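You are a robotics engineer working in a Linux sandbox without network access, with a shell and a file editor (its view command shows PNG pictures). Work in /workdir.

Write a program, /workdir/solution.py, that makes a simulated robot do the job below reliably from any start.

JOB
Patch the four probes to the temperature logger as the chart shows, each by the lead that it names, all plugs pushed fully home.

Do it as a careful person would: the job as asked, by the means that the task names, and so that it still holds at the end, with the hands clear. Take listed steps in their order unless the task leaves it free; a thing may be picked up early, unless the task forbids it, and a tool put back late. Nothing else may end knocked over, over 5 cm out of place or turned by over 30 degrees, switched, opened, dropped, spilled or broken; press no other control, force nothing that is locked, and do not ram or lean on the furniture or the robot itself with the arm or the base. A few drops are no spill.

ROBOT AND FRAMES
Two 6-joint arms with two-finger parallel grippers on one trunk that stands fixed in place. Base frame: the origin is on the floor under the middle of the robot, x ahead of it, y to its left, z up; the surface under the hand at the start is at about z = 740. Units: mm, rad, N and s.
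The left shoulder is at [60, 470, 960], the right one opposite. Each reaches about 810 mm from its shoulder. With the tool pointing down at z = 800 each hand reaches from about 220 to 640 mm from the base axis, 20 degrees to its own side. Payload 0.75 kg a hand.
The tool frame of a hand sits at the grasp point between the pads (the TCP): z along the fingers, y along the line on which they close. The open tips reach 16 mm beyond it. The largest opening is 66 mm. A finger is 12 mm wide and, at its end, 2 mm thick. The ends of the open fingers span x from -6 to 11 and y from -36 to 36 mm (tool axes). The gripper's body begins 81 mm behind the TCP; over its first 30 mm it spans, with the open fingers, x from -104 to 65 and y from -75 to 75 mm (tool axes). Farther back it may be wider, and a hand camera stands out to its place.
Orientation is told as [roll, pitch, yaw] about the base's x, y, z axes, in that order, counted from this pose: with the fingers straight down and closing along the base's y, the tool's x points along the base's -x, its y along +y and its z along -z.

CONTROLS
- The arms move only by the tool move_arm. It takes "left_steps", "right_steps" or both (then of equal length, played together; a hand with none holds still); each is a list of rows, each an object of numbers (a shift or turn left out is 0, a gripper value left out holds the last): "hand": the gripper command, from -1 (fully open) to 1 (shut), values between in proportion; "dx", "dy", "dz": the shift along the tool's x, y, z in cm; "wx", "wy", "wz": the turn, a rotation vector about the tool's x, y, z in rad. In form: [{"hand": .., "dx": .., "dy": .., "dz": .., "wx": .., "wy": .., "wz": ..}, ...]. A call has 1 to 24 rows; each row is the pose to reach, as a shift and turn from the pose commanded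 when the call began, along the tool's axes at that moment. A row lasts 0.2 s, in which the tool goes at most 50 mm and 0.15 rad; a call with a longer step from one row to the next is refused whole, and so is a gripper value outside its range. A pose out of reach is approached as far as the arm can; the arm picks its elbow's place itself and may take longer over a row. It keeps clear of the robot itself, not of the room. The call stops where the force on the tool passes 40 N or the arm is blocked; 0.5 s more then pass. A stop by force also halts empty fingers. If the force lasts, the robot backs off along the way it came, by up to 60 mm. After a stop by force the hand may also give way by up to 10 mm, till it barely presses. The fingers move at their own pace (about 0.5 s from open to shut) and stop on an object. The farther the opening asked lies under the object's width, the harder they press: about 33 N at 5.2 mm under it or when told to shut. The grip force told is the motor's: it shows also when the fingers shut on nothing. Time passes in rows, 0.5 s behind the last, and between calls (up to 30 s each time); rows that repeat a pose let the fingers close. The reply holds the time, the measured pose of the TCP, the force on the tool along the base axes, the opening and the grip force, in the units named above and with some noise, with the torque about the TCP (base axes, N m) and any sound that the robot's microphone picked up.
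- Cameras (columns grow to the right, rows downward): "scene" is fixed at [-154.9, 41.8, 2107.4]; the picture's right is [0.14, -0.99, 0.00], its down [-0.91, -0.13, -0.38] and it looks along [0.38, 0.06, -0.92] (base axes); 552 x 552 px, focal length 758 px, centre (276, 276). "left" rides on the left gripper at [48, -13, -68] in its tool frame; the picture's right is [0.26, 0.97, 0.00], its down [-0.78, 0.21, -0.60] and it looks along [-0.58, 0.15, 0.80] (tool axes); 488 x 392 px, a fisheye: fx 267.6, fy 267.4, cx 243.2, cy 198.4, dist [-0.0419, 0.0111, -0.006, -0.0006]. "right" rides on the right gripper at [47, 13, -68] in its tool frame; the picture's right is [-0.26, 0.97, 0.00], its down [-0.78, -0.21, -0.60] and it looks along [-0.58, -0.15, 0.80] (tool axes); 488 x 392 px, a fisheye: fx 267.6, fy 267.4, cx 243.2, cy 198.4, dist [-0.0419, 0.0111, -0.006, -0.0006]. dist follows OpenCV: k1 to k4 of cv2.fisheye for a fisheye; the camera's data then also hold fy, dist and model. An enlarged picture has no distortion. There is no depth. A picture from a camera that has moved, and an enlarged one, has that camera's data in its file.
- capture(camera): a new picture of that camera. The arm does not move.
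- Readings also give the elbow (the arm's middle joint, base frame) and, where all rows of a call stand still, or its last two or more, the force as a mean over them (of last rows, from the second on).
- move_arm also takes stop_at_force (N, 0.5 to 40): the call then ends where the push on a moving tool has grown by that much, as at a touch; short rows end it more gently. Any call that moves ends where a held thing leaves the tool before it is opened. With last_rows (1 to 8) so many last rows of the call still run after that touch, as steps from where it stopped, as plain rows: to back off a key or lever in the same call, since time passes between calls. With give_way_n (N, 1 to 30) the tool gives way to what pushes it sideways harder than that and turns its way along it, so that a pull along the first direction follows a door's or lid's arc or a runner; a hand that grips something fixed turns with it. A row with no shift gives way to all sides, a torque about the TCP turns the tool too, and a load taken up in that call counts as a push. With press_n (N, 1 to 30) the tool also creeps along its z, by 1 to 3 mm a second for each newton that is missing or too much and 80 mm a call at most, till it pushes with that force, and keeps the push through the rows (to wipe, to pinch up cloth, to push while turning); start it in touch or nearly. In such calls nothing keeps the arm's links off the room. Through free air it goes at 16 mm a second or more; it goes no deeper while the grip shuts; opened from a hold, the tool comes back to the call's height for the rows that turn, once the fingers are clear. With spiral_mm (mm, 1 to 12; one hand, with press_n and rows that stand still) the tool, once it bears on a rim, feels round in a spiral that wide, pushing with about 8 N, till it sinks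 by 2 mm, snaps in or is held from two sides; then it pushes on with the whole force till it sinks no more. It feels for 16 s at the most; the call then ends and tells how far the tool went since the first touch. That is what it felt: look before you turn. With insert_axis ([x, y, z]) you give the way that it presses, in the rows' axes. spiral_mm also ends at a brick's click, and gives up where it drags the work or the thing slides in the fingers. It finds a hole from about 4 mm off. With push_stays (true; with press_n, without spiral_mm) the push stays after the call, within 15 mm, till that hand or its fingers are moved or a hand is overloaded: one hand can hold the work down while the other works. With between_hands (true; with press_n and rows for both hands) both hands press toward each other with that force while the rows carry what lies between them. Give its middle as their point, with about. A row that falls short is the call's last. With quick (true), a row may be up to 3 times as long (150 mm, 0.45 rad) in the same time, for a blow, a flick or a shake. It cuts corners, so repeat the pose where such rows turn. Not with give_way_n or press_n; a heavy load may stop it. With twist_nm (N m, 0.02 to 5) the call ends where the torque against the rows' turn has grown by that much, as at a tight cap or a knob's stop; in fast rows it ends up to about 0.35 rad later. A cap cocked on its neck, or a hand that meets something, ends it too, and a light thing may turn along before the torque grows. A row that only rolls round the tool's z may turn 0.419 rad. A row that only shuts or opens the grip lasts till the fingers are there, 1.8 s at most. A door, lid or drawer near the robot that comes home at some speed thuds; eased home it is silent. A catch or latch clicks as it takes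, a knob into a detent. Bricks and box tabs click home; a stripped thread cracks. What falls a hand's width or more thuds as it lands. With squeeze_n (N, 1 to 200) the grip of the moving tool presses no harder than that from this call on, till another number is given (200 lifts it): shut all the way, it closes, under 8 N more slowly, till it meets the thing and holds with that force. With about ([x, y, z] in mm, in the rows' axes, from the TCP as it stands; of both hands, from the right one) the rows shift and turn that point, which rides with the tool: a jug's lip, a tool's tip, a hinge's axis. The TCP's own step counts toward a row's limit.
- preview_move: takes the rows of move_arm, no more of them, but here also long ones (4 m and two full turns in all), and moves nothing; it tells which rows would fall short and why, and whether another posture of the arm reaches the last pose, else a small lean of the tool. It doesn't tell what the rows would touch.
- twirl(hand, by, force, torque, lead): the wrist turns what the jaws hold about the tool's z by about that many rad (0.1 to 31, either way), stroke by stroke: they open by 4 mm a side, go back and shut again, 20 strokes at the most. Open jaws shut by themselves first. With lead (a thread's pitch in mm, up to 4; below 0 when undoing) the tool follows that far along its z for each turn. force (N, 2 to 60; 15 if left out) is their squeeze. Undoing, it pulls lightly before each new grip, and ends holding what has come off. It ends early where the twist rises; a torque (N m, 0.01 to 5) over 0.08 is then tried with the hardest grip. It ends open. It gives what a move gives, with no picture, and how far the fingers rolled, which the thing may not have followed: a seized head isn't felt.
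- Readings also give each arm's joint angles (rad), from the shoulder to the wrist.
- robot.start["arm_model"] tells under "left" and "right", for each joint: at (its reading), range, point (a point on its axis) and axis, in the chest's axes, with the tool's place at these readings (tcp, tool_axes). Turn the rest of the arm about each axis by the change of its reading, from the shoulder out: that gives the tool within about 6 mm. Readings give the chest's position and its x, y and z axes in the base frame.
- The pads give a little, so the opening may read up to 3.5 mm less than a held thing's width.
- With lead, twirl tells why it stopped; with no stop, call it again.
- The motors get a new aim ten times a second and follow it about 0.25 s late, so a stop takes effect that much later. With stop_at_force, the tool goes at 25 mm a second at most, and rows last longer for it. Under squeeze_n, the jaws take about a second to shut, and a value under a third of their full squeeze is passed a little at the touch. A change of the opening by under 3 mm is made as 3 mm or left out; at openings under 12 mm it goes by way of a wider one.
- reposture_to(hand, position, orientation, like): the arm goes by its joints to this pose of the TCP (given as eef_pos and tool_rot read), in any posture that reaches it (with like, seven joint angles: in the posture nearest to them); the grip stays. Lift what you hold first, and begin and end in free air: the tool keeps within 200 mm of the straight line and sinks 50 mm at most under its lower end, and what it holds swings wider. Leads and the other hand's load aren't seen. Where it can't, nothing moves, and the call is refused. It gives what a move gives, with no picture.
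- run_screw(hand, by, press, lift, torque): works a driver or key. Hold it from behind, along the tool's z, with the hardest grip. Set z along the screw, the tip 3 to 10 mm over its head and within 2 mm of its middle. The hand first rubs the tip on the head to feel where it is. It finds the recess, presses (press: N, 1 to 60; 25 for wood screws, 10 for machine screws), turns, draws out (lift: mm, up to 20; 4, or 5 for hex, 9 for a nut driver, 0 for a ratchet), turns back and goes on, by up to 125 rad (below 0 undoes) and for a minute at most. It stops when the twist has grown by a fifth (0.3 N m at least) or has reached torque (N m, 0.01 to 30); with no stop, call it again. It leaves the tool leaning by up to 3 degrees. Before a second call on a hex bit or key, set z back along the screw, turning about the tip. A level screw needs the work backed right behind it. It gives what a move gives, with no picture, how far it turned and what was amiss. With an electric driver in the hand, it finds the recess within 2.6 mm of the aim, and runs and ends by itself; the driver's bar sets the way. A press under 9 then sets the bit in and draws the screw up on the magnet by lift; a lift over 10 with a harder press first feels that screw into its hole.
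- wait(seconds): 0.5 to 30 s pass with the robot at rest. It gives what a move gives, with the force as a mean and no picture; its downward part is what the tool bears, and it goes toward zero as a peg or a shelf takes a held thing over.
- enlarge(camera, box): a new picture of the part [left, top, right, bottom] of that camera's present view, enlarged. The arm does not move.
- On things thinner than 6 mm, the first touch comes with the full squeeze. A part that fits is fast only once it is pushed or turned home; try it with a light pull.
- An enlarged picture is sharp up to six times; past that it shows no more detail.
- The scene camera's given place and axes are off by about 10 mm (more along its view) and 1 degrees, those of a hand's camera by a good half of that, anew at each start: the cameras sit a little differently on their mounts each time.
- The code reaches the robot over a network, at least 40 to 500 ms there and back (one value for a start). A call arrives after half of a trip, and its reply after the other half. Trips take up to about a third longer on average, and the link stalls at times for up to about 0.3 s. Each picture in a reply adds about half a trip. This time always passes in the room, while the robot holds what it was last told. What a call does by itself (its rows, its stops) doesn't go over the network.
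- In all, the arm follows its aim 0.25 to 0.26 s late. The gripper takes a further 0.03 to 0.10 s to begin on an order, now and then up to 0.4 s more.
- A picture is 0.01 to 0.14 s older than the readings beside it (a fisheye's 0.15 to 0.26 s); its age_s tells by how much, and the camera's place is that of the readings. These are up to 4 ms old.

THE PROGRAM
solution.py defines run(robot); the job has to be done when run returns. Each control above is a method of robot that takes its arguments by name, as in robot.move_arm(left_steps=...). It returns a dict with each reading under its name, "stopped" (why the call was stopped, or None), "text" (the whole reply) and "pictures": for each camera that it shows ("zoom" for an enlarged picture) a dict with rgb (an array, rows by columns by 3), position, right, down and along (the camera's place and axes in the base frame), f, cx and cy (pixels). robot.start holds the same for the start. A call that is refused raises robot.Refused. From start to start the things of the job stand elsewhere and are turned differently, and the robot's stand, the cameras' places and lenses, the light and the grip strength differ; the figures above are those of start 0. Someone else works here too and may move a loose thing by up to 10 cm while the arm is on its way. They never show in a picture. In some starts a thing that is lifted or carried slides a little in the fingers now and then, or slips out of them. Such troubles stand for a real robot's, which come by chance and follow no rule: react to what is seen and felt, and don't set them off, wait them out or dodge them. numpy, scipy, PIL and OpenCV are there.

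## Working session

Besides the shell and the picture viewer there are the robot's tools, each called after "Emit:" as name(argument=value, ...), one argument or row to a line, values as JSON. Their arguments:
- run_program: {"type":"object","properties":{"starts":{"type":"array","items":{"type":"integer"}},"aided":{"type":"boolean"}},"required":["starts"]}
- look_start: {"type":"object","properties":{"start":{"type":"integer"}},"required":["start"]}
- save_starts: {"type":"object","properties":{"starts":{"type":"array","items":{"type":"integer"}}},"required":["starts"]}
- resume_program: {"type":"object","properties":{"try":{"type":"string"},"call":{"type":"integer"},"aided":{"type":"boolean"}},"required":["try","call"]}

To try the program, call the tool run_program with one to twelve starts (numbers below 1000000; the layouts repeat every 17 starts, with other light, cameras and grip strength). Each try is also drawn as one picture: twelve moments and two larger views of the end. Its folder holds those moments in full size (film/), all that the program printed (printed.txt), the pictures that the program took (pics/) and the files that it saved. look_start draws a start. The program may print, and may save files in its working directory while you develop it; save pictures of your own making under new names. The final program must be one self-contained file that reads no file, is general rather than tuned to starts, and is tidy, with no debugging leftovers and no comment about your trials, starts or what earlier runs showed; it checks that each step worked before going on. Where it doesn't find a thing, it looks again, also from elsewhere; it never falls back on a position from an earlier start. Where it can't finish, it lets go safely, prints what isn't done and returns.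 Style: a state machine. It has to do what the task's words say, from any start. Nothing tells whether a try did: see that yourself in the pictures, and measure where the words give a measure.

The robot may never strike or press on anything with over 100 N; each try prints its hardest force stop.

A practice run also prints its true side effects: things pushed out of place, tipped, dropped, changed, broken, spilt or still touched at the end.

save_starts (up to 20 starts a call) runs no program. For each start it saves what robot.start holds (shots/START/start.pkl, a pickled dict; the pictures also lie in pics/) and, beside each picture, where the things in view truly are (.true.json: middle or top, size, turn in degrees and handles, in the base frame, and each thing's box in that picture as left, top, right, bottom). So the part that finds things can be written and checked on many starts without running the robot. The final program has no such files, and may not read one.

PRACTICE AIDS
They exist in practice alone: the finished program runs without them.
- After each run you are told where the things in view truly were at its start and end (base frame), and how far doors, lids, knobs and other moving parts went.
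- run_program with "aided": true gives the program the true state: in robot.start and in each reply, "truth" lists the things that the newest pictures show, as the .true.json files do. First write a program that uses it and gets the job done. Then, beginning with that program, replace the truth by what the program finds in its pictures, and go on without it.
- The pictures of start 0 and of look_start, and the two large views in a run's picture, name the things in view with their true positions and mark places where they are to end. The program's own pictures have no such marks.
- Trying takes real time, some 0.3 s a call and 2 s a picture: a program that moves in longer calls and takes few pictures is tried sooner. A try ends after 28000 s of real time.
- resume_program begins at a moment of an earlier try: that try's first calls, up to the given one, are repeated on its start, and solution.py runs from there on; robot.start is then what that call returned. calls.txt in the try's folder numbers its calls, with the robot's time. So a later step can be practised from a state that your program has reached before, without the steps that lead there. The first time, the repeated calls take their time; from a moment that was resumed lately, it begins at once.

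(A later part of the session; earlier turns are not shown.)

```bash
cd /workdir && cat src/d_arm.py
```

```text
# --------------------------------------------------------------------------- the arms

ROW_KEYS = ("dx", "dy", "dz", "wx", "wy", "wz")
DEAD_BAND = np.array([4.5, 4.3, 6.5, 2.0, 2.0, 3.5]) / 1000     # rad that a joint lags by friction,
LOADED_BAND = np.array([0, 0.015, 0, 0, 0, 0]) / 1000           # and more for each mm that the arm reaches out
LAG_FADES = 22.0                                                # s in which a joint creeps after its aim
STIFFNESS = np.array([80.0, 200, 200, 50, 110, 20]) * 1000      # N mm per rad
STAND_FRONT, STAND_TOP, STAND_POSTS = 178.0, 838.0, 400.0       # its x and z, and the y where the arms' posts begin


class Setback(Exception):
    """A step did not work; the state machine decides how to go on."""


def tool_pose(place, yaw=0.0, tilt=0.0, roll=0.0):
    """Fingers down, then tilted forward, rolled about the forward line and turned about the vertical."""
    return frame(place) @ turn(yaw * Z) @ turn(roll * X) @ turn(-tilt * Y) @ frame(axes=DOWN)


def play(plans, gap=None):
    """Command equally long lists of poses, a row each, for one arm or both. Returns the last reply."""
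    arms = list(plans)
    for first in range(0, len(plans[arms[0]]), 24):
        parts = {arm: plans[arm][first:first + 24] for arm in arms}
        reply = arms[0].robot.move_arm(**{f"{arm.name}_steps": arm.rows(parts[arm], gap) for arm in arms})
        if "out of reach" in reply["text"]:
            reply = dict(reply, stopped=reply["stopped"] or "a pose is out of reach")
        for arm in arms:
            arm.moved(reply, parts[arm][-1])
        if reply["stopped"]:
            break
    return reply


def go(routes, gap=None, step=40.0):
    """Move one arm or both through free air, by way of equally many poses."""
    plans = {arm: [arm.aim] for arm in routes}
    for ends in zip(*routes.values()):
        legs = [(arm, plans[arm][-1], end) for arm, end in zip(routes, ends)]
        count = max(len(arm.path(start, end, step)) for arm, start, end in legs)
        for arm, start, end in legs:
            plans[arm] += arm.path(start, end, step, count)
    count = max(map(len, plans.values())) + 1
    reply = play({arm: (aims + aims[-1:] * count)[1:count] for arm, aims in plans.items()}, gap)
    if reply["stopped"]:
        raise Setback(f"a move was stopped ({reply['stopped']})")


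def off_stand(points):
    """How far points are from the space that the robot keeps free round its stand and its shoulders."""
    top = np.where(np.abs(points[:, 1]) > STAND_POSTS, STAND_TOP + 70, STAND_TOP)
    return np.maximum(points[:, 0] - STAND_FRONT, points[:, 2] - top).min()


class Arm:
    """One arm with its gripper and camera. Poses are in the base frame as this arm reads it."""

    def __init__(self, robot, name):
        self.robot, self.name, self.side = robot, name, 1 if name == "left" else -1
        start = robot.start
        chest = frame(start["chest position"], np.transpose(start["chest axes"]))
        self.linkage = Linkage(start["arm_model"][name], chest)
        self.read(start)
        self.aim = self.pose
        self.lag = self.sag = np.zeros(6)   # what the joints are behind their aims, by friction and otherwise
        self.lens = {key: value for key, value in start["pictures"][name].items() if key != "rgb"}
        self.lens_size = np.array(start["pictures"][name]["rgb"].shape[1::-1])
        self.mount = inv(self.pose) @ View(self.lens).pose
        self.fix = np.eye(4)                # how the camera truly sits on its mount
        self.balance = np.ones(3)           # gains that turn the table grey
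        self.bias = 2.8 * unit(TIP_Z * Z - self.mount[:3, 3])   # blur shrinks a plug, so it looks farther off
        self.floor = TABLE_Z + PLUG_HALF[2]                     # the height that this arm reads for a lying plug
        self.boxes = {}                     # by their paleness, where this arm has seen them

    @property
    def table(self):
        """The table's height as this arm reads it."""
        return self.boxes[self.side > 0].pose[2, 3] - SOCKET_Z

    @property
    def face(self):
        """The x of the boxes' faces as this arm reads it."""
        return min(box.pose[0, 3] for box in self.boxes.values())

    @property
    def middle(self):
        """The y of the middle of all sockets as this arm reads it."""
        return np.mean([box.pose[1, 3] for box in self.boxes.values()])

    @property
    def band(self):
        return DEAD_BAND + LOADED_BAND * norm((self.pose[:3, 3] - self.linkage.points[1])[:2])

    def clearance(self, points):
        return min(box.distances(points).min() for box in self.boxes.values())

    def read(self, reply):
        def value(key):
            return np.array(reply[f"{self.name}_{key}"], float)

        self.pose = frame(value("eef_pos"), Rotation.from_euler("xyz", value("tool_rot")).as_matrix() @ DOWN)
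        self.gap, self.force, self.time = float(value("finger_gap")), value("ft_force"), reply["t"]

    def rows(self, aims, gap):
        steps = [inv(self.aim) @ aim for aim in aims]
        hand = {} if gap is None else {"hand": float(np.clip(1 - 2 * gap / FULL_GAP, -1, 1))}
        return [dict(zip(ROW_KEYS, map(float, np.r_[step[:3, 3] / 10, rotvec(step)])), **hand) for step in steps]

    def moved(self, reply, aim):
        """Take in a move's readings, and reckon how far each joint now lags behind its aim."""
        poses, then = [self.aim, aim, self.pose], self.time
        self.read(reply)
        joints = [self.linkage.solve(pose) for pose in poses + [self.pose]]
        self.aim = self.pose if reply["stopped"] else aim
        if reply["stopped"] or any(angles is None for angles in joints):
            self.lag = self.sag = np.zeros(6)
            return
        asked, made = joints[1] - joints[0], joints[3] - joints[2]
        lag = self.lag * np.exp(-max(self.time - then - 3, 0) / LAG_FADES) + asked - made
        self.lag = np.where(np.abs(made) > 0.02, np.sign(made), np.clip(lag / self.band, -1, 1)) * self.band
        self.sag = joints[1] - joints[3] - self.lag

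    def angles(self, pose):
        joints = self.linkage.solve(pose)
        if joints is None:
            raise Setback("a pose is out of reach")
        return joints

    def ease(self, pose, gap=None):
        """The least angle that a pose leaves to a joint's stop, a straight wrist or (at 50 mm a rad) the stand."""
        joints = self.linkage.solve(pose)
        if joints is None:
            return -1.0
        hull = apply(pose, gripper_hull(round(self.gap if gap is None else gap)))
        return min(self.linkage.slack(joints), joints[4] - 0.2, off_stand(hull) / 50)

    def path(self, start, end, step, count=1):
        """Rows along a straight line; the tool turns the way its joints would take it."""
        first, last = self.angles(start), self.angles(end)
        distance, angle = gap_between(start, end)
        count = int(np.ceil(max(distance / step, angle / 0.11, np.abs(last - first).max() / 0.2, count)))
        while True:
            aims = [start]
            for share in np.arange(1, count) / count:
                between = self.linkage.forward(first + share * (last - first))[0]
                aims.append(frame(start[:3, 3] + share * (end - start)[:3, 3], between[:3, :3]))
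            aims.append(end)
            if all(gap_between(a, b)[1] < 0.14 for a, b in zip(aims, aims[1:])):
                return aims[1:]
            count += 2

    def go(self, *poses, gap=None, step=40.0):
        go({self: poses}, gap, step)

    def shift_aim(self, change, step=8.0):
        """Move the aim of each joint by an angle."""
        aim = self.angles(self.aim)
        end = self.linkage.forward(aim + change)[0] @ inv(self.linkage.forward(aim)[0]) @ self.aim
        return play({self: self.path(self.aim, end, step) + [end]})

    def slopes(self, point):
        """How the tool turns, and a point of it shifts, with each joint."""
        _, slopes = self.linkage.forward(self.angles(self.pose))
        slopes[3:] += np.cross(slopes[:3].T, self.pose[:3, :3] @ point).T
        return slopes

    def creep(self, target, point, way):
        """A short, exact move of a point of the tool; along way it may be less exact.

        A joint's aim leads by what friction holds back. That is least certain where a joint turns
        back, so the three heavy joints stay still when the others can do nearly as well.
        """
        weights = np.diag([70.0] * 3 + [1.0] * 3)
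        weights[3:, 3:] -= 0.6 * np.outer(way, way)
        effects = weights @ self.slopes(point)
        wanted = effects @ (self.angles(target) - self.angles(self.pose))
        plans = []
        for heavy in product((False, True), repeat=3):
            moving, step = np.r_[heavy, [True] * 3], np.zeros(6)
            step[moving] = np.linalg.lstsq(effects[:, moving], wanted, rcond=None)[0]
            doubt = moving * np.where(step * self.lag > 0, 0.001, 0.003) * norm(effects, axis=0)
            plans.append((np.hypot(norm(effects @ step - wanted), norm(doubt)), step, moving))
        _, step, moving = min(plans, key=lambda plan: plan[0])
        lead = self.band * np.clip(step * norm(effects, axis=0) / 0.4, -1, 1)
        reply = self.shift_aim(moving * (step + lead - self.lag))
        if reply["stopped"]:
            raise Setback(f"a move was stopped ({reply['stopped']})")

    def press(self, target, point, way, force):
        """Move along way to a pose, and aim so far beyond it that a point of the tool pushes with a force."""
        wanted, slopes, sag = self.angles(target), self.slopes(point)[3:], self.sag
        lead = self.band * np.clip((wanted - self.angles(frame(-3 * way) @ target)) / 0.002, -1, 1)
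        reply = self.shift_aim(wanted + sag + lead + force @ slopes / STIFFNESS - self.angles(self.aim), 4)
        if not reply["stopped"]:
            self.sag = sag
        return reply

    def set_gap(self, gap):
        play({self: [self.aim] * 2}, gap)

    def look(self, points, margin=0.0):
        """An enlarged picture of the given points and a margin (mm) round them."""
        camera = View(self.lens)
        camera.pose = self.pose @ self.mount @ self.fix
        points = np.reshape(points, (-1, 3))
        pixels = camera.project(points)
        pad = margin * camera.focal[0] / norm(points - camera.eye, axis=1, keepdims=True)
        low = np.clip((pixels - pad).min(0), 0, self.lens_size - 60)
        return self.enlarge(np.r_[low, np.clip((pixels + pad).max(0), low + 60, self.lens_size)])

    def enlarge(self, box):
        """A picture of this hand's camera with the table's tint taken out; .tool is the tool's pose in it."""
        reply = self.robot.enlarge(camera=self.name, box=[int(side) for side in box])
        view = View(reply["pictures"]["zoom"], self.fix)
        view.tool, view.gap = view.pose @ inv(self.mount @ self.fix), self.gap
        tint = table_tint(view, self.boxes.values())
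        self.balance = self.balance if tint is None else tint
        view.rgb = view.rgb * self.balance.astype(np.float32)
        return view
```

```bash
cd /workdir && cat src/g_plan.py
```

```text
# --------------------------------------------------------------------------- planning grips and places

TILT = 0.40                 # the hand leans back from the pin by this much, to stay clear of the box's face
TILTS = (0.27, TILT, 0.55)  # the steepest reaches farthest
ALONG = -3.0                # mm from the middle of a plug toward its pin where the fingertips take it
PIN_TIP = (PLUG_HALF[0] + PIN_LENGTH) * X
EASE = 0.08                 # rad that a planned pose must leave to every joint
WIDE = 34.0                 # the opening with which a hand comes up to a plug
CRAMPED = 65.0              # a plug that lies nearer to a box's face is hard to grip under a seated one
BOOT_ALONG = -28.0          # where the fingertips take a plug that lies too close to a box to get round its body
LOOPS_REACH = 260.0         # how far to the side of the middle of all sockets a plug is clear of the seated leads
MOST_APART = 470.0          # the two plugs of a lead, with some slack left in its cord
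HOVER = 100.0               # mm back along the fingers from where a plug is looked at first

# tool is the hand's pose in the levelled plug's frame. A rolled hand's lower finger meets the table early, so
# it stays back by rise (mm) till the fingers have closed from gap to snug.
# A flipped grip is from the pin's side; like one by the boot, it only serves to move the plug.
Grip = namedtuple("Grip", "tool gap snug rise flipped by_boot cost")


def grip_pose(along=ALONG, deep=3.3, tilt=TILT, roll=0.0, yaw=0.0):
    """The hand in a plug's frame, with the fingertips deep (mm) past the plug's axis."""
    return (frame(along * X) @ turn(yaw * Z) @ turn(roll * X) @ tool_pose(-deep * Z, 0, tilt)
            @ frame([-0.5, 0, -TIP_Z]))


def grip_figures(held):
    """For a plug's pose in the tool: how far along it the fingertips are, how deep, and the hand's tilt."""
    along = apply(inv(held), [0.5, 0, TIP_Z])[0]
    return np.array([along, TIP_Z - held[2, 3] - along * held[2, 0], np.arcsin(held[2, 0])])


def well_held(held):
    along, deep, tilt = grip_figures(held)
    return -12 < along < 9 and deep > -0.5 and tilt < 0.8


def untwisted(held):
    """A plug's pose in the tool, rolled about its pin till it is square to the pads; and the roll taken out."""
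    pin = held[:3, 0]
    up = unit(np.cross(pin, Y * np.sign(held[1, 1])))
    square = frame(held[:3, 3], np.stack([pin, np.cross(up, pin), up], 1))
    return square, np.arctan2(held[:3, 1] @ up, held[:3, 2] @ up)


def between_pads(held, gap):
    """How a plug comes to lie in the tool, as untwisted gives it; a wide gap means a grip across its edges."""
    square, twist = untwisted(held)
    square[:3, 0], square[1, 3] = unit(square[:3, 0] * (1 - Y)), 0
    most = max(gap - 13.3, 0) / 8
    return untwisted(square)[0], float(np.clip(twist, -most, most))


def backed(tool, distance):
    return tool @ frame(-distance * Z)


def levelled(plug):
    return frame(plug[:3, 3]) @ turn(heading(plug) * Z)


def before(socket, standoff, roll=0.0):
    """The pose of a plug whose tip stands off a socket by so many mm."""
    return socket @ frame(-PIN_TIP - standoff * X) @ turn(roll * X)


def insertion_roll(arm, socket, pale, held):
    """The least roll about the pin with which an arm can push a held plug home; None if there is none."""
    top = arm.boxes[pale].high[2]
    for roll in sorted(np.arange(-0.7, 0.71, 0.05), key=abs):
        hull = apply(before(np.eye(4), -PIN_LENGTH, roll) @ inv(held), gripper_hull(13))
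        tools = [raised(before(socket, standoff, roll), up) @ inv(held) for standoff, up in ((25, 45), (-22, 0))]
        if np.all((hull[:, 0] < -1) | (hull[:, 2] > top + 2)) and all(arm.ease(tool, 13) > EASE for tool in tools):
            return roll
    return None


def as_carried(along, tilt):
    """A plug's pose in the tool after a planned grip: the cord's pull takes some of the tilt out."""
    return inv(grip_pose(along + 2, 4.5, tilt - 0.11))


def unwound(arm, tool, yaw):
    """Whether the wrist gets from the heading 0 to a pose by turning through yaw, not the other way round."""
    straight = arm.linkage.solve(tool_pose(tool[:3, 3]))
    return straight is None or abs(arm.angles(tool)[5] - straight[5] - arm.side * yaw) < 2.5


def plan_grip(arm, plug, side, obstacles, suits, clutter=np.zeros((0, 3)), shun=()):
    """The best grip on a lying plug; side is 1 for a lead's left end. None if it is out of reach.

    suits(along, tilt) tells whether a grip will do for putting the plug in; clutter holds the points
    of other leads, shun the grips that have failed.
    """
    yaw = wrapped(heading(plug), side * np.pi / 2)
    level = levelled(plug)
    clutter = apply(inv(level), clutter) * [1, 1, 0]
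    clearance = arm.clearance(plug[None, :3, 3])
    near = clearance < 130 or plug[0, 3] < STAND_FRONT + 100
    holds = [*product(ALONG + np.array([0, -4, 4, 8]), (11, 6), (False, True))]
    holds += [(BOOT_ALONG, spare, False) for spare in (11, 6) if clearance < 28]
    choices = []
    for flipped, skew, tilt, roll in product((0, 1), (0, -0.25, 0.25), TILTS,
                                             np.arange(-0.6, 0.61, 0.1) if near else (0, -0.2, 0.2, -0.4, 0.4)):
        cost = 12 * flipped + 8 * abs(skew) + 10 * abs(tilt - TILT) + 3 * abs(roll) + 12 * roll ** 2
        choices.append((cost, flipped, skew - side * np.pi * flipped, tilt, roll))
    best = None
    for base, flipped, skew, tilt, roll in sorted(choices):
        if best and base >= best.cost:
            break
        tool = level @ grip_pose(0, 2, tilt, roll, skew)
        if arm.ease(tool, 0) < 0 or arm.ease(backed(tool, 50), WIDE) < EASE or not unwound(arm, tool, yaw + skew):
            continue
        for along, spare, high in holds:
            by_boot = bool(along == BOOT_ALONG)
            width = 6.5 if by_boot else 14 + 7 * abs(np.sin(roll)) + 10 * abs(np.sin(skew))
            gap, snug = width + spare, width + 2.5
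            sink = (snug / 2 + 1) * abs(np.sin(roll)) + 5 * np.sin(tilt) + (4.7 if high else 1.0)
            grip = grip_pose(-along if flipped and not by_boot else along, (PLUG_HALF[2] - sink) / np.cos(roll),
                             tilt, roll, skew)
            ease = arm.ease(level @ grip, gap)
            if ease < EASE:
                continue
            x, y, _ = apply(turn(-skew * Z), clutter - apply(grip, TIP_Z * Z)).T
            under = np.sum((np.abs(x) < 7) & (np.abs(y) < gap / 2 + 3.5))
            hull = gripper_hull(round(gap))
            room = np.min([block.distances(apply(level @ grip, hull)) for block in obstacles], 0)
            squeeze = np.max((np.clip(0.15 * (TIP_Z - hull[:, 2]), 1, 12) - room) * np.where(hull[:, 2] > 0, 3.5, 1))
            cost = (base + 0.12 * abs(along - ALONG) + 0.4 * (11 - spare) + high * (2 + 20 * abs(roll))
                    + min(under, 120) * (0.03 if high else 0.15) + 1.5 * max(squeeze, 0) + 25 * max(0.22 - ease, 0)
                    + (2 if by_boot else 6 * (not flipped and not suits(along, tilt)))
                    + 3 * sum(np.exp(-norm((level @ grip - failed)[:3, 3]) / 4) for failed in shun))
            if best is None or cost < best.cost:
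                best = Grip(grip, gap, snug, (gap - snug) / 2 * abs(np.tan(roll)), bool(flipped), by_boot, cost)
    return best


def cord_grip(arm, spots):
    """The first of some spots on a cord that a hand can take, and the hand's pose for it; None if there is none."""
    for spot in spots:
        yaw = wrapped(2 * heading(spot), arm.side) / 2
        tool = frame([*spot[:2, 3], arm.floor - PLUG_HALF[2]]) @ grip_pose(0, -1, 0.15, 0, yaw)
        if (arm.clearance(apply(tool, gripper_hull(round(WIDE)))) > 12 and arm.clearance(spot[None, :3, 3]) > CRAMPED
                and spot[0, 3] > arm.face - TABLE_DEPTH + 25
                and min(arm.ease(backed(tool, back), WIDE) for back in (0, 60)) > EASE):
            return spot, tool
    return None


def way_out(arm, place, room=85.0):
    """The shift that takes a place so far (mm) from the boxes, but not up to the stand or the table's edge."""
    return X * (max(min(place[0], arm.face - room), STAND_FRONT + 80, arm.face - TABLE_DEPTH + 80) - place[0])


def first_easy(arm, poses, gap=None, otherwise=None):
    """The first of some poses that an arm reaches with ease, or else the easiest that it reaches at all."""
    best = 0.0, otherwise
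    for pose in poses:
        best = max(best, (arm.ease(pose, gap), pose), key=lambda choice: choice[0])
        if best[0] > EASE:
            break
    if best[1] is None:
        raise Setback("a pose is out of reach")
    return best[1]


def lookout(arm, place, tilt):
    """A pose for a picture, drawn toward the arm's shoulder as far as need be."""
    homeward = np.array([200, arm.side * 380, place[2]]) - place
    return first_easy(arm, (tool_pose(place + share * homeward, 0, tilt) for share in np.arange(0, 1.01, 0.1)))


def free_spot(arm, end, mate, clutter):
    """Where an arm can lay the plug that it holds so that it can be gripped well for its socket.

    That is best to the side of all sockets, with the cord drawn out: bent, it pushes its plugs about.
    """
    here = end.place
    anchor = here - MOST_APART * end.side * Y if mate.place is None else mate.place
    spots = grid(arm.face - np.arange(100, TABLE_DEPTH - 79, 12), here[1] + np.arange(-300, 301, 12), [arm.floor])
    room = cKDTree(clutter[:, :2]).query(spots[:, :2], distance_upper_bound=40)[0]
    spans, span = norm(spots - anchor, axis=1), max(norm(here - anchor), MOST_APART)
    inward = np.maximum(LOOPS_REACH - end.side * (spots[:, 1] - arm.middle), 0)
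    costs = (norm(spots - here, axis=1) / 60 + np.maximum(40 - room, 0) / 6 + inward / (10 if end.in_the_way else 60)
             + np.maximum(span - 20 - spans, 0) / 20 + bool(mate.home or mate.holder) * np.maximum(spans - span, 0))
    for spot in spots[np.argsort(costs)]:
        away = np.arctan2(*(spot - anchor)[1::-1])
        for yaw in sorted(end.side * np.radians([80, 55, 30]), key=lambda yaw: abs(wrapped(yaw - away))):
            plug = frame(spot) @ turn(yaw * Z)
            takes = [backed(plug @ grip_pose(along), back) for along in (ALONG, 30) for back in (0, HOVER)]
            if (all(arm.ease(raised(plug @ inv(end.held), up)) > EASE for up in (0, 60))
                    and all(end.arm.ease(pose, WIDE) > 2 * EASE for pose in takes)):
                return plug
    raise Setback("there is no free place to lay a plug down")
```

```bash
cd /workdir && sed -n 1,390p src/z_run.py
```

```text
# --------------------------------------------------------------------------- the job

OPEN = FULL_GAP
HOLDING = (10.0, 15.8)      # the openings that the fingers read round one plug
HANDS_APART = 260.0
MOST_MISSES = 4             # of a plug where it lies, before its lead is drawn elsewhere
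MOST_SETBACKS = 16          # for one plug
GIVE_UP = 80                # setbacks in all
BAD_PICTURE = (ValueError, IndexError, cv2.error)       # what a fit raises where a picture holds nothing to fit
SEATED = 9.2                # mm of pin in the socket, as seen; a plug that has not latched stands out farther
# Forces into the socket, to the left and upward: a plug that sticks is rocked as the push grows.
PUSHES = [(1, 0, 0), (3, 0, 0), (6, 0, 0), (10, 0, 0), (13, 0, 0), (16, 0, 0), (18, 0, 0), (19, 0, -4), (20, 0, -7),
          (21, 0, 5), (22, 4, 0), (23, -4, 0), (24, 0, -7), (26, 0, 8), (28, 0, 0), (30, 0, 0)]
SEARCH = 0.9 * np.array([0 * Y, 0 * Y, Z, Y, -Y, -Z])   # how a pin's aim shifts while it keeps missing its hole


class State(Enum):
    CALIBRATE = auto()
    FIND_BOXES = auto()
    READ_CHART = auto()
    MEASURE_SOCKETS = auto()
    SURVEY = auto()
    APPROACH = auto()
    GRIP = auto()
    LIFT = auto()
    BRING = auto()
    ALIGN = auto()
    PUSH = auto()
    RELEASE = auto()
    LAY_DOWN = auto()
    DRAG = auto()
    RECOVER = auto()
    INSPECT = auto()
    REGRIP = auto()
    FINISH = auto()
    DONE = auto()


class End:
    """One end of a lead, and the socket that it is meant for."""

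    def __init__(self, colour, pale, index):
        self.colour, self.pale, self.index, self.side = colour, pale, index, 1 if pale else -1
        self.arm = self.box = None          # the arm that reaches the socket, and the box's pose as it reads it
        self.sightings = {}                 # by arm, where the plug was last seen lying
        self.holder = self.held = None      # the arm that has the plug, and the plug's pose in its tool, as seen
        self.twist = 0.0                    # how far it is rolled there about its pin, beyond that pose
        self.tilt, self.roll = TILT, 0.0    # how the hand leans, and is rolled about the pin, to put it in
        self.grip, self.failed_grips = None, []
        self.setbacks = self.misses = 0     # in all, and while trying to grip it where it lies now
        self.blocked = 0                    # pushes in a row in which the pin missed its hole
        self.in_the_way = False             # to be moved aside before another lead is put in
        self.home = False

    def __str__(self):
        return f"the {self.colour} plug for socket {self.index + 1} of the {'probe box' if self.pale else 'logger'}"

    @property
    def socket(self):
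        return self.box @ frame(socket_place(self.index) + SEARCH[self.blocked % len(SEARCH)])

    @property
    def gripped(self):
        """The plug's pose in the tool, less the error with which that hand's camera sees it."""
        return frame(-self.holder.bias) @ self.held

    @property
    def plug(self):
        return self.holder.pose @ self.gripped

    @property
    def tip(self):
        """The pin's tip in the socket's frame."""
        return apply(inv(self.socket) @ self.plug, PIN_TIP)

    def sighting(self, arm):
        """Where an arm has seen the plug lying, or else the other arm."""
        return self.sightings.get(arm, next(iter(self.sightings.values())))

    def tool_at(self, standoff, height=0.0):
        """The hand's pose that holds the pin square before its socket."""
        return raised(before(self.socket, standoff, self.roll), height) @ inv(self.gripped)

    @property
    def place(self):
        """Roughly where the plug is, if that is known."""
        if self.holder:
            return self.plug[:3, 3]
        if self.home:
            return apply(self.socket, -PLUG_HALF[0] * X)
        return next((pose[:3, 3] for pose in self.sightings.values()), None)


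class Job:
    """Each state is a method that returns the next state, or raises Setback."""

    def __init__(self, robot):
        self.robot = robot
        self.left, self.right = self.arms = Arm(robot, "left"), Arm(robot, "right")
        self.labels, self.maps = {}, {}
        self.ends = []                      # all eight
        self.picks = []                     # the (end, arm) still to be gripped for the lead in hand
        self.end = None                     # the one being worked on
        self.setbacks = 0                   # in all
        self.stalls = 0                     # setbacks since the work last got on
        self.inspections = 0

    def run(self, state=State.CALIBRATE):
        while state is not State.DONE:
            log(state.name, self.end)
            try:
                state = getattr(self, state.name.lower())()
            except (Setback, self.robot.Refused, *BAD_PICTURE) as trouble:
                log("SETBACK", trouble)
                state = self.after_setback(state, trouble)

    def after_setback(self, state, trouble):
        print(f"{state.name.lower()}: {trouble}")
        self.setbacks += 1
        self.stalls += 1
        if state is State.FINISH:
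            return State.DONE
        if state.value < State.SURVEY.value:
            again = State.CALIBRATE if state is State.CALIBRATE else State.FIND_BOXES
            return again if self.setbacks < 5 else State.FINISH
        if self.end:
            self.end.setbacks += 1
            self.end.misses += state in (State.APPROACH, State.GRIP)
        if self.setbacks >= GIVE_UP:        # what the hands hold is then laid down
            for end in self.ends:
                end.setbacks = MOST_SETBACKS
        return State.RECOVER if self.setbacks < GIVE_UP + 6 else State.FINISH

    def other(self, arm):
        return self.right if arm is self.left else self.left

    def mate(self, end):
        return next(mate for mate in self.ends if mate.colour == end.colour and mate is not end)

    def in_hand(self):
        return [end for end in self.ends if end.holder]

    def perch(self, arm, variant=0):
        """Where an arm waits, high over its half of the table, which its camera then overlooks."""
        x, y = arm.boxes[arm.side > 0].pose[:2, 3] if arm.boxes else (500, 70 + arm.side * 150)
        forward, outward = ((0, 0), (70, -90), (40, 110), (-30, -60))[variant % 4]
        return lookout(arm, np.array([max(x - 255 + forward, 185), y + arm.side * (100 + outward), 1130]), 0.12)

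    # ---- getting to know the bench

    def calibrate(self):
        """Find out how each camera sits on its hand, by the look of the fingers."""
        best = {arm: 0.0 for arm in self.arms}
        for x, y in ((280, 400), (250, 300), (330, 480)):
            arms = [arm for arm in self.arms if best[arm] < 0.9]
            if arms:
                go({arm: [tool_pose([x, arm.side * y, 940])] for arm in arms}, gap=50)
            for arm in arms:
                view = arm.look(apply(arm.pose, finger_outline(arm.gap)[:, 0]), 10)
                fit = fit_fingers(view)
                log("fingers", arm.name, fit.found.mean(), (inv(fit.pose) @ view.pose)[:3, 3])
                if fit.found.mean() > best[arm]:
                    best[arm], arm.fix = fit.found.mean(), inv(arm.mount) @ inv(fit.pose) @ view.pose
                    note("fix", (arm.name, arm.fix))
        if min(best.values()) < 0.55:
            raise Setback("a camera does not show its fingers clearly")
        return State.FIND_BOXES

    def locate_box(self, arm, pale, guesses):
        """Look for a box at each guess in turn, and for its labels if they are not known yet."""
        for x, y in guesses:
            for _ in range(3):
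                arm.go(lookout(arm, np.array([x - 160 + 15 * self.setbacks, y, 1000]), 0.55), gap=OPEN)
                rough = find_socket_row(arm.look(grid([x - 70, x + 70], [y - 200, y + 200], [780]), 15), pale)
                view = arm.look(apply(rough, grid([0], [-112, 112], [-12, 38])))
                fit = fit_sockets(view, rough, pale, [0.05] * 3 + [15] * 3, 2.5)
                box, rings = Box(fit.pose, pale), fit.found.sum() / len(socket_outline(0, pale))
                log("box", arm.name, pale, fit.pose[:3, 3], rings)
                if rings > 3.3:
                    self.labels[pale] = self.labels.get(pale) or label_shapes(view, box)
                    if self.labels[pale]:
                        return box
                if rings < 1.5:
                    break
                x, y = fit.pose[:2, 3]
        return None

    def find_boxes(self):
        self.labels = {}
        for arm in self.arms:
            if arm.boxes:
                self.withdraw(arm)
        for arm in self.arms:
            pale, middle = arm.side > 0, 80 + arm.side * 160
            box = self.locate_box(arm, pale, [(510, middle + shift) for shift in (0, 150, -150)])
            if box is None:
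                raise Setback(f"the {'probe box' if pale else 'logger'} is not to be seen")
            arm.boxes[pale] = box
            arm.go(self.perch(arm, 2))
        for arm in self.arms:
            known = self.other(arm).boxes[arm.side < 0]
            arm.boxes[known.pale] = self.locate_box(arm, known.pale, [known.pose[:2, 3]]) or known
            arm.go(self.perch(arm, 2))
        return State.READ_CHART

    def read_chart(self):
        middle = np.mean([box.pose[:3, 3] for box in self.left.boxes.values()], 0)
        for arm, aside, tilt in product(self.arms, (70, -40, 170), (1.1, 1.25)):
            arm.go(lookout(arm, np.array([middle[0] - 140, middle[1] + arm.side * aside, 1090]), tilt))
            view = arm.look(grid([middle[0] + 230], middle[1] + np.array([-330, 380]), [800, 1020]))
            rows = find_chart_rows(view)
            if rows:
                corners = on_chart(rows[1], (-1.2, 1.7), (-0.8, 3.6)).reshape(-1, 2)
                view = arm.look(view.eye + 500 * view.rays(corners))
            patches = read_chart(view, [self.labels[True], self.labels[False]])
            arm.go(self.perch(arm, 2))
            if patches:
                print("chart:", ", ".join(f"probe {a + 1} - {name} - CH {b + 1}" for name, (a, b) in patches.items()))
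                self.ends = [End(colour, pale, index) for colour, sockets in patches.items()
                             for pale, index in zip((True, False), sockets)]
                return State.MEASURE_SOCKETS
        raise Setback("the chart cannot be read")

    def measure_sockets(self):
        """Give each socket an arm that reaches it, and let that arm see it from where it will work."""
        for end in self.ends:
            ways = []
            for arm, tilt in product(self.arms, TILTS[1:]):
                socket = arm.boxes[end.pale].socket(end.index)
                roll = insertion_roll(arm, frame(8 * X) @ socket, end.pale, as_carried(ALONG, tilt))
                if roll is not None:
                    ways.append((abs(roll) + 0.5 * (arm.side != end.side) + tilt, arm, tilt, roll))
            if not ways:
                raise Setback(f"no arm reaches the socket of {end}")
            _, end.arm, end.tilt, end.roll = min(ways, key=lambda way: way[0])
            end.box = end.arm.boxes[end.pale].pose
        for arm in self.arms:
            for end in sorted((end for end in self.ends if end.arm is arm), key=lambda end: -end.socket[1, 3]):
                arm.go(raised(before(end.socket, 40, end.roll), 15) @ grip_pose(tilt=end.tilt), gap=OPEN)
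                view = arm.look(apply(end.socket, grid([0], [-PITCH, PITCH], [0])), 22)
                steps = np.arange(-25, 25.1, 1.0)
                _, rough = best_shift(view, 100 * np.log(view.rgb + 30), socket_outline(end.index, end.pale), end.box,
                                      grid([-5, 0, 5], steps, steps), 0.8 * pixel_scale(view, end.socket[:3, 3]))
                near = [index for index in range(4) if abs(index - end.index) < 2]
                fit = fit_sockets(view, rough, end.pale, [0.03] * 3 + [8] * 3, 2, near)
                log("socket", end, arm.name, end.roll, (fit.pose - end.box)[:3, 3], np.degrees(rotvec(fit.pose)), fit.found.mean(), len(fit.found))
                if fit.found.mean() < 0.7:
                    raise Setback(f"the socket of {end} is not to be seen")
                end.box = fit.pose
            arm.go(self.perch(arm))
        return State.SURVEY

    # ---- taking up a lead

    def map_table(self, arms, variant):
        """Look at the table from above and note where each loose plug lies."""
        go({arm: [self.perch(arm, variant)] for arm in arms}, gap=OPEN)
        for arm in arms:
            face, y = arm.boxes[arm.side > 0].pose[0, 3], arm.pose[1, 3]
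            views = [arm.look(grid([face - 310, face + 40], y + half, [TABLE_Z]))
                     for half in np.array([(-280, 15), (-15, 280)])]
            self.maps[arm] = TableMap(views, (face - 370, y - 340), (face + 140, y + 340), arm.table + 7,
                                      arm.boxes.values())
        for colour in COLOURS:
            lead = [end for end in self.ends if end.colour == colour]
            loose = [end for end in lead if not end.home and not end.holder]
            found = []
            plugs = [(arm, plug) for arm in arms for plug in self.maps[arm].plugs(colour)]
            for arm, (pose, _) in sorted(plugs, key=lambda seen: -seen[1].score):
                sight = unit(pose[:3, 3] - self.maps[arm].eye)
                if any(norm(np.cross(sight, end.place - pose[:3, 3])) < 40 for end in lead if end not in loose):
                    continue
                same = [seen for seen in found if any(gap_between(pose, other)[0] < 50 for other in seen.values())]
                if same:
                    same[0].setdefault(arm, pose)
                else:
                    found.append({arm: pose})
            found = sorted(found[:len(loose)], key=lambda seen: -next(iter(seen.values()))[1, 3])
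            if len(found) == 1 and len(loose) == 2:
                found = found + [{}] if next(iter(found[0].values()))[1, 0] > 0 else [{}] + found
            for end, seen in zip(loose, found + [{}, {}]):
                end.sightings = seen

    def grip_for(self, end, arm, **more):
        """The best grip of an arm on a plug where it was last seen; None if it is out of sight or reach."""
        if not end.sightings:
            return None
        boxes = {**arm.boxes, **{near.pale: Box(near.box, near.pale) for near in self.ends if near.arm is arm}}
        seated = [boxes[other.pale].plug_in(other.index) for other in self.ends if other.home]

        @lru_cache(maxsize=None)
        def suits(along, tilt):
            return arm is not end.arm or insertion_roll(arm, end.socket, end.pale, as_carried(along, tilt)) is not None

        return plan_grip(arm, end.sighting(arm), end.side, [*boxes.values(), *seated], suits, **more)

    def hands_for(self, ends):
        """Pairs of a plug and an arm that can grip it, each arm once at most."""
        picks = []
        for end in ends:
            first = end.arm if self.mate(end).home else self.arms[end.side < 0]
            free = [arm for arm in (first, self.other(first)) if arm not in [pick[1] for pick in picks]]
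            picks += [(end, arm) for arm in free if self.grip_for(end, arm)][:1]
        return picks

    def loop(self, arm, colour):
        """Where a lead will lie once it is in its sockets, as an arm reads it."""
        sockets = [arm.boxes[end.pale].socket(end.index) for end in self.ends if end.colour == colour]
        return loop_between(sockets[0][:3, 3], sockets[1][:3, 3])

    def lies_under(self, end, colour):
        """Whether a loose plug would be hard to get at once another lead is in its sockets."""
        arm = self.arms[end.side < 0]
        if end.colour == colour or not end.sightings:
            return False
        place = end.sighting(arm)[:3, 3]
        room = norm((self.loop(arm, colour) - place)[:, :2], axis=1).min()
        return room < (70 if arm.clearance(place[None]) < CRAMPED else 36)

    def rank(self, colour, loose):
        """First comes a lead that is begun, then one that lies on top, covers no plug, and is near the boxes."""
        lead = [end for end in self.ends if end.colour == colour]
        above = sum(any(table_map.lies_over(other, colour) for table_map in self.maps.values())
                    for other in {end.colour for end in loose} - {colour})
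        return (max(end.setbacks for end in lead) // 8, not any(end.home for end in lead), above,
                sum(self.lies_under(end, colour) for end in loose),
                -max([end.place[0] for end in lead if end.sightings], default=0))

    def survey(self):
        """Choose the next lead, and the hands that take its plugs or first move one that is in its way."""
        self.end, self.stalls, self.picks = None, 0, []
        loose = [end for end in self.ends if not end.home and end.setbacks < MOST_SETBACKS]
        if not loose:
            return State.INSPECT
        for variant in range(4):
            self.map_table(self.arms, variant)
            log("seen", [(end.colour[0], end.side, end.place.round() if end.sightings else None) for end in loose])
            colour = min(sorted({end.colour for end in loose}), key=lambda colour: self.rank(colour, loose))
            log("ranks", [(c[0], self.rank(c, loose)[:4]) for c in {end.colour for end in loose}])
            lead = [end for end in loose if end.colour == colour]
            if all(end.sightings for end in lead):
                break
        for end in loose:
            end.in_the_way = end.setbacks < 3 and self.lies_under(end, colour)
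        for end in lead:
            if end.misses >= MOST_MISSES or not any(self.grip_for(end, arm) for arm in self.arms):
                self.end = end
                return State.DRAG
        self.picks = self.hands_for([end for end in loose if end.in_the_way])[:1] or self.hands_for(lead)
        return State.APPROACH

    def see_lying(self, arm, end, span, depth):
        """Find a lying plug anew, about where it was last seen. Returns the hand's pose for its grip."""
        plug = end.sighting(arm)
        for span in (span, span + 9):
            view = arm.look(plug[:3, 3], 26 + 2 * span)
            fit = fit_lying_plug(view, end.colour, plug, span, depth)
            log("lying", fit.pose[:3, 3], np.degrees(Rotation.from_matrix(fit.pose[:3, :3]).as_euler("xyz")))
            if made_out(view, end.colour, fit):
                end.sightings = {arm: fit.pose}
                self.check_uncovered(end, view, fit.pose)
                return levelled(fit.pose) @ end.grip.tool
        raise Setback(f"{end} is no longer where it was")

    def check_uncovered(self, end, view, pose):
        """A cord that is gripped along with a plug would be pulled out of its socket."""
        if end.setbacks < MOST_SETBACKS / 2 and is_crossed(view, end.colour, pose):
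            end.misses = MOST_MISSES
            raise Setback(f"another cord lies over {end}")

    def hover(self, arm, tool, distance=HOVER):
        """Come down from above to a place back along the fingers from a grip."""
        pose = first_easy(arm, (backed(tool, share * distance) for share in (1, 0.75, 0.5)), WIDE)
        route = [first_easy(arm, (raised(pose, up) for up in (70, 35, 0)), WIDE), pose]
        if gap_between(arm.aim, pose)[1] < 0.6 and gap_between(arm.aim, pose)[0] < 100:
            route = [pose]
        elif arm.aim[2, 3] < route[0][2, 3]:
            route = [first_easy(arm, (raised(arm.aim, up) for up in (70, 35, 0)))] + route
        arm.go(*route, gap=WIDE)

    def approach(self):
        """Look at a plug and what lies round it from close by, and plan the grip."""
        end, arm = self.picks[0]
        self.end, end.grip = end, self.grip_for(end, arm)
        if end.grip is None:
            raise Setback(f"{end} is out of sight or reach")
        plug = end.sighting(arm)
        self.hover(arm, levelled(plug) @ end.grip.tool)
        view = arm.look(plug[:3, 3], 65)
        nearby = TableMap([view], plug[:2, 3] - 110, plug[:2, 3] + 110, plug[2, 3], arm.boxes.values(), 6)
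```

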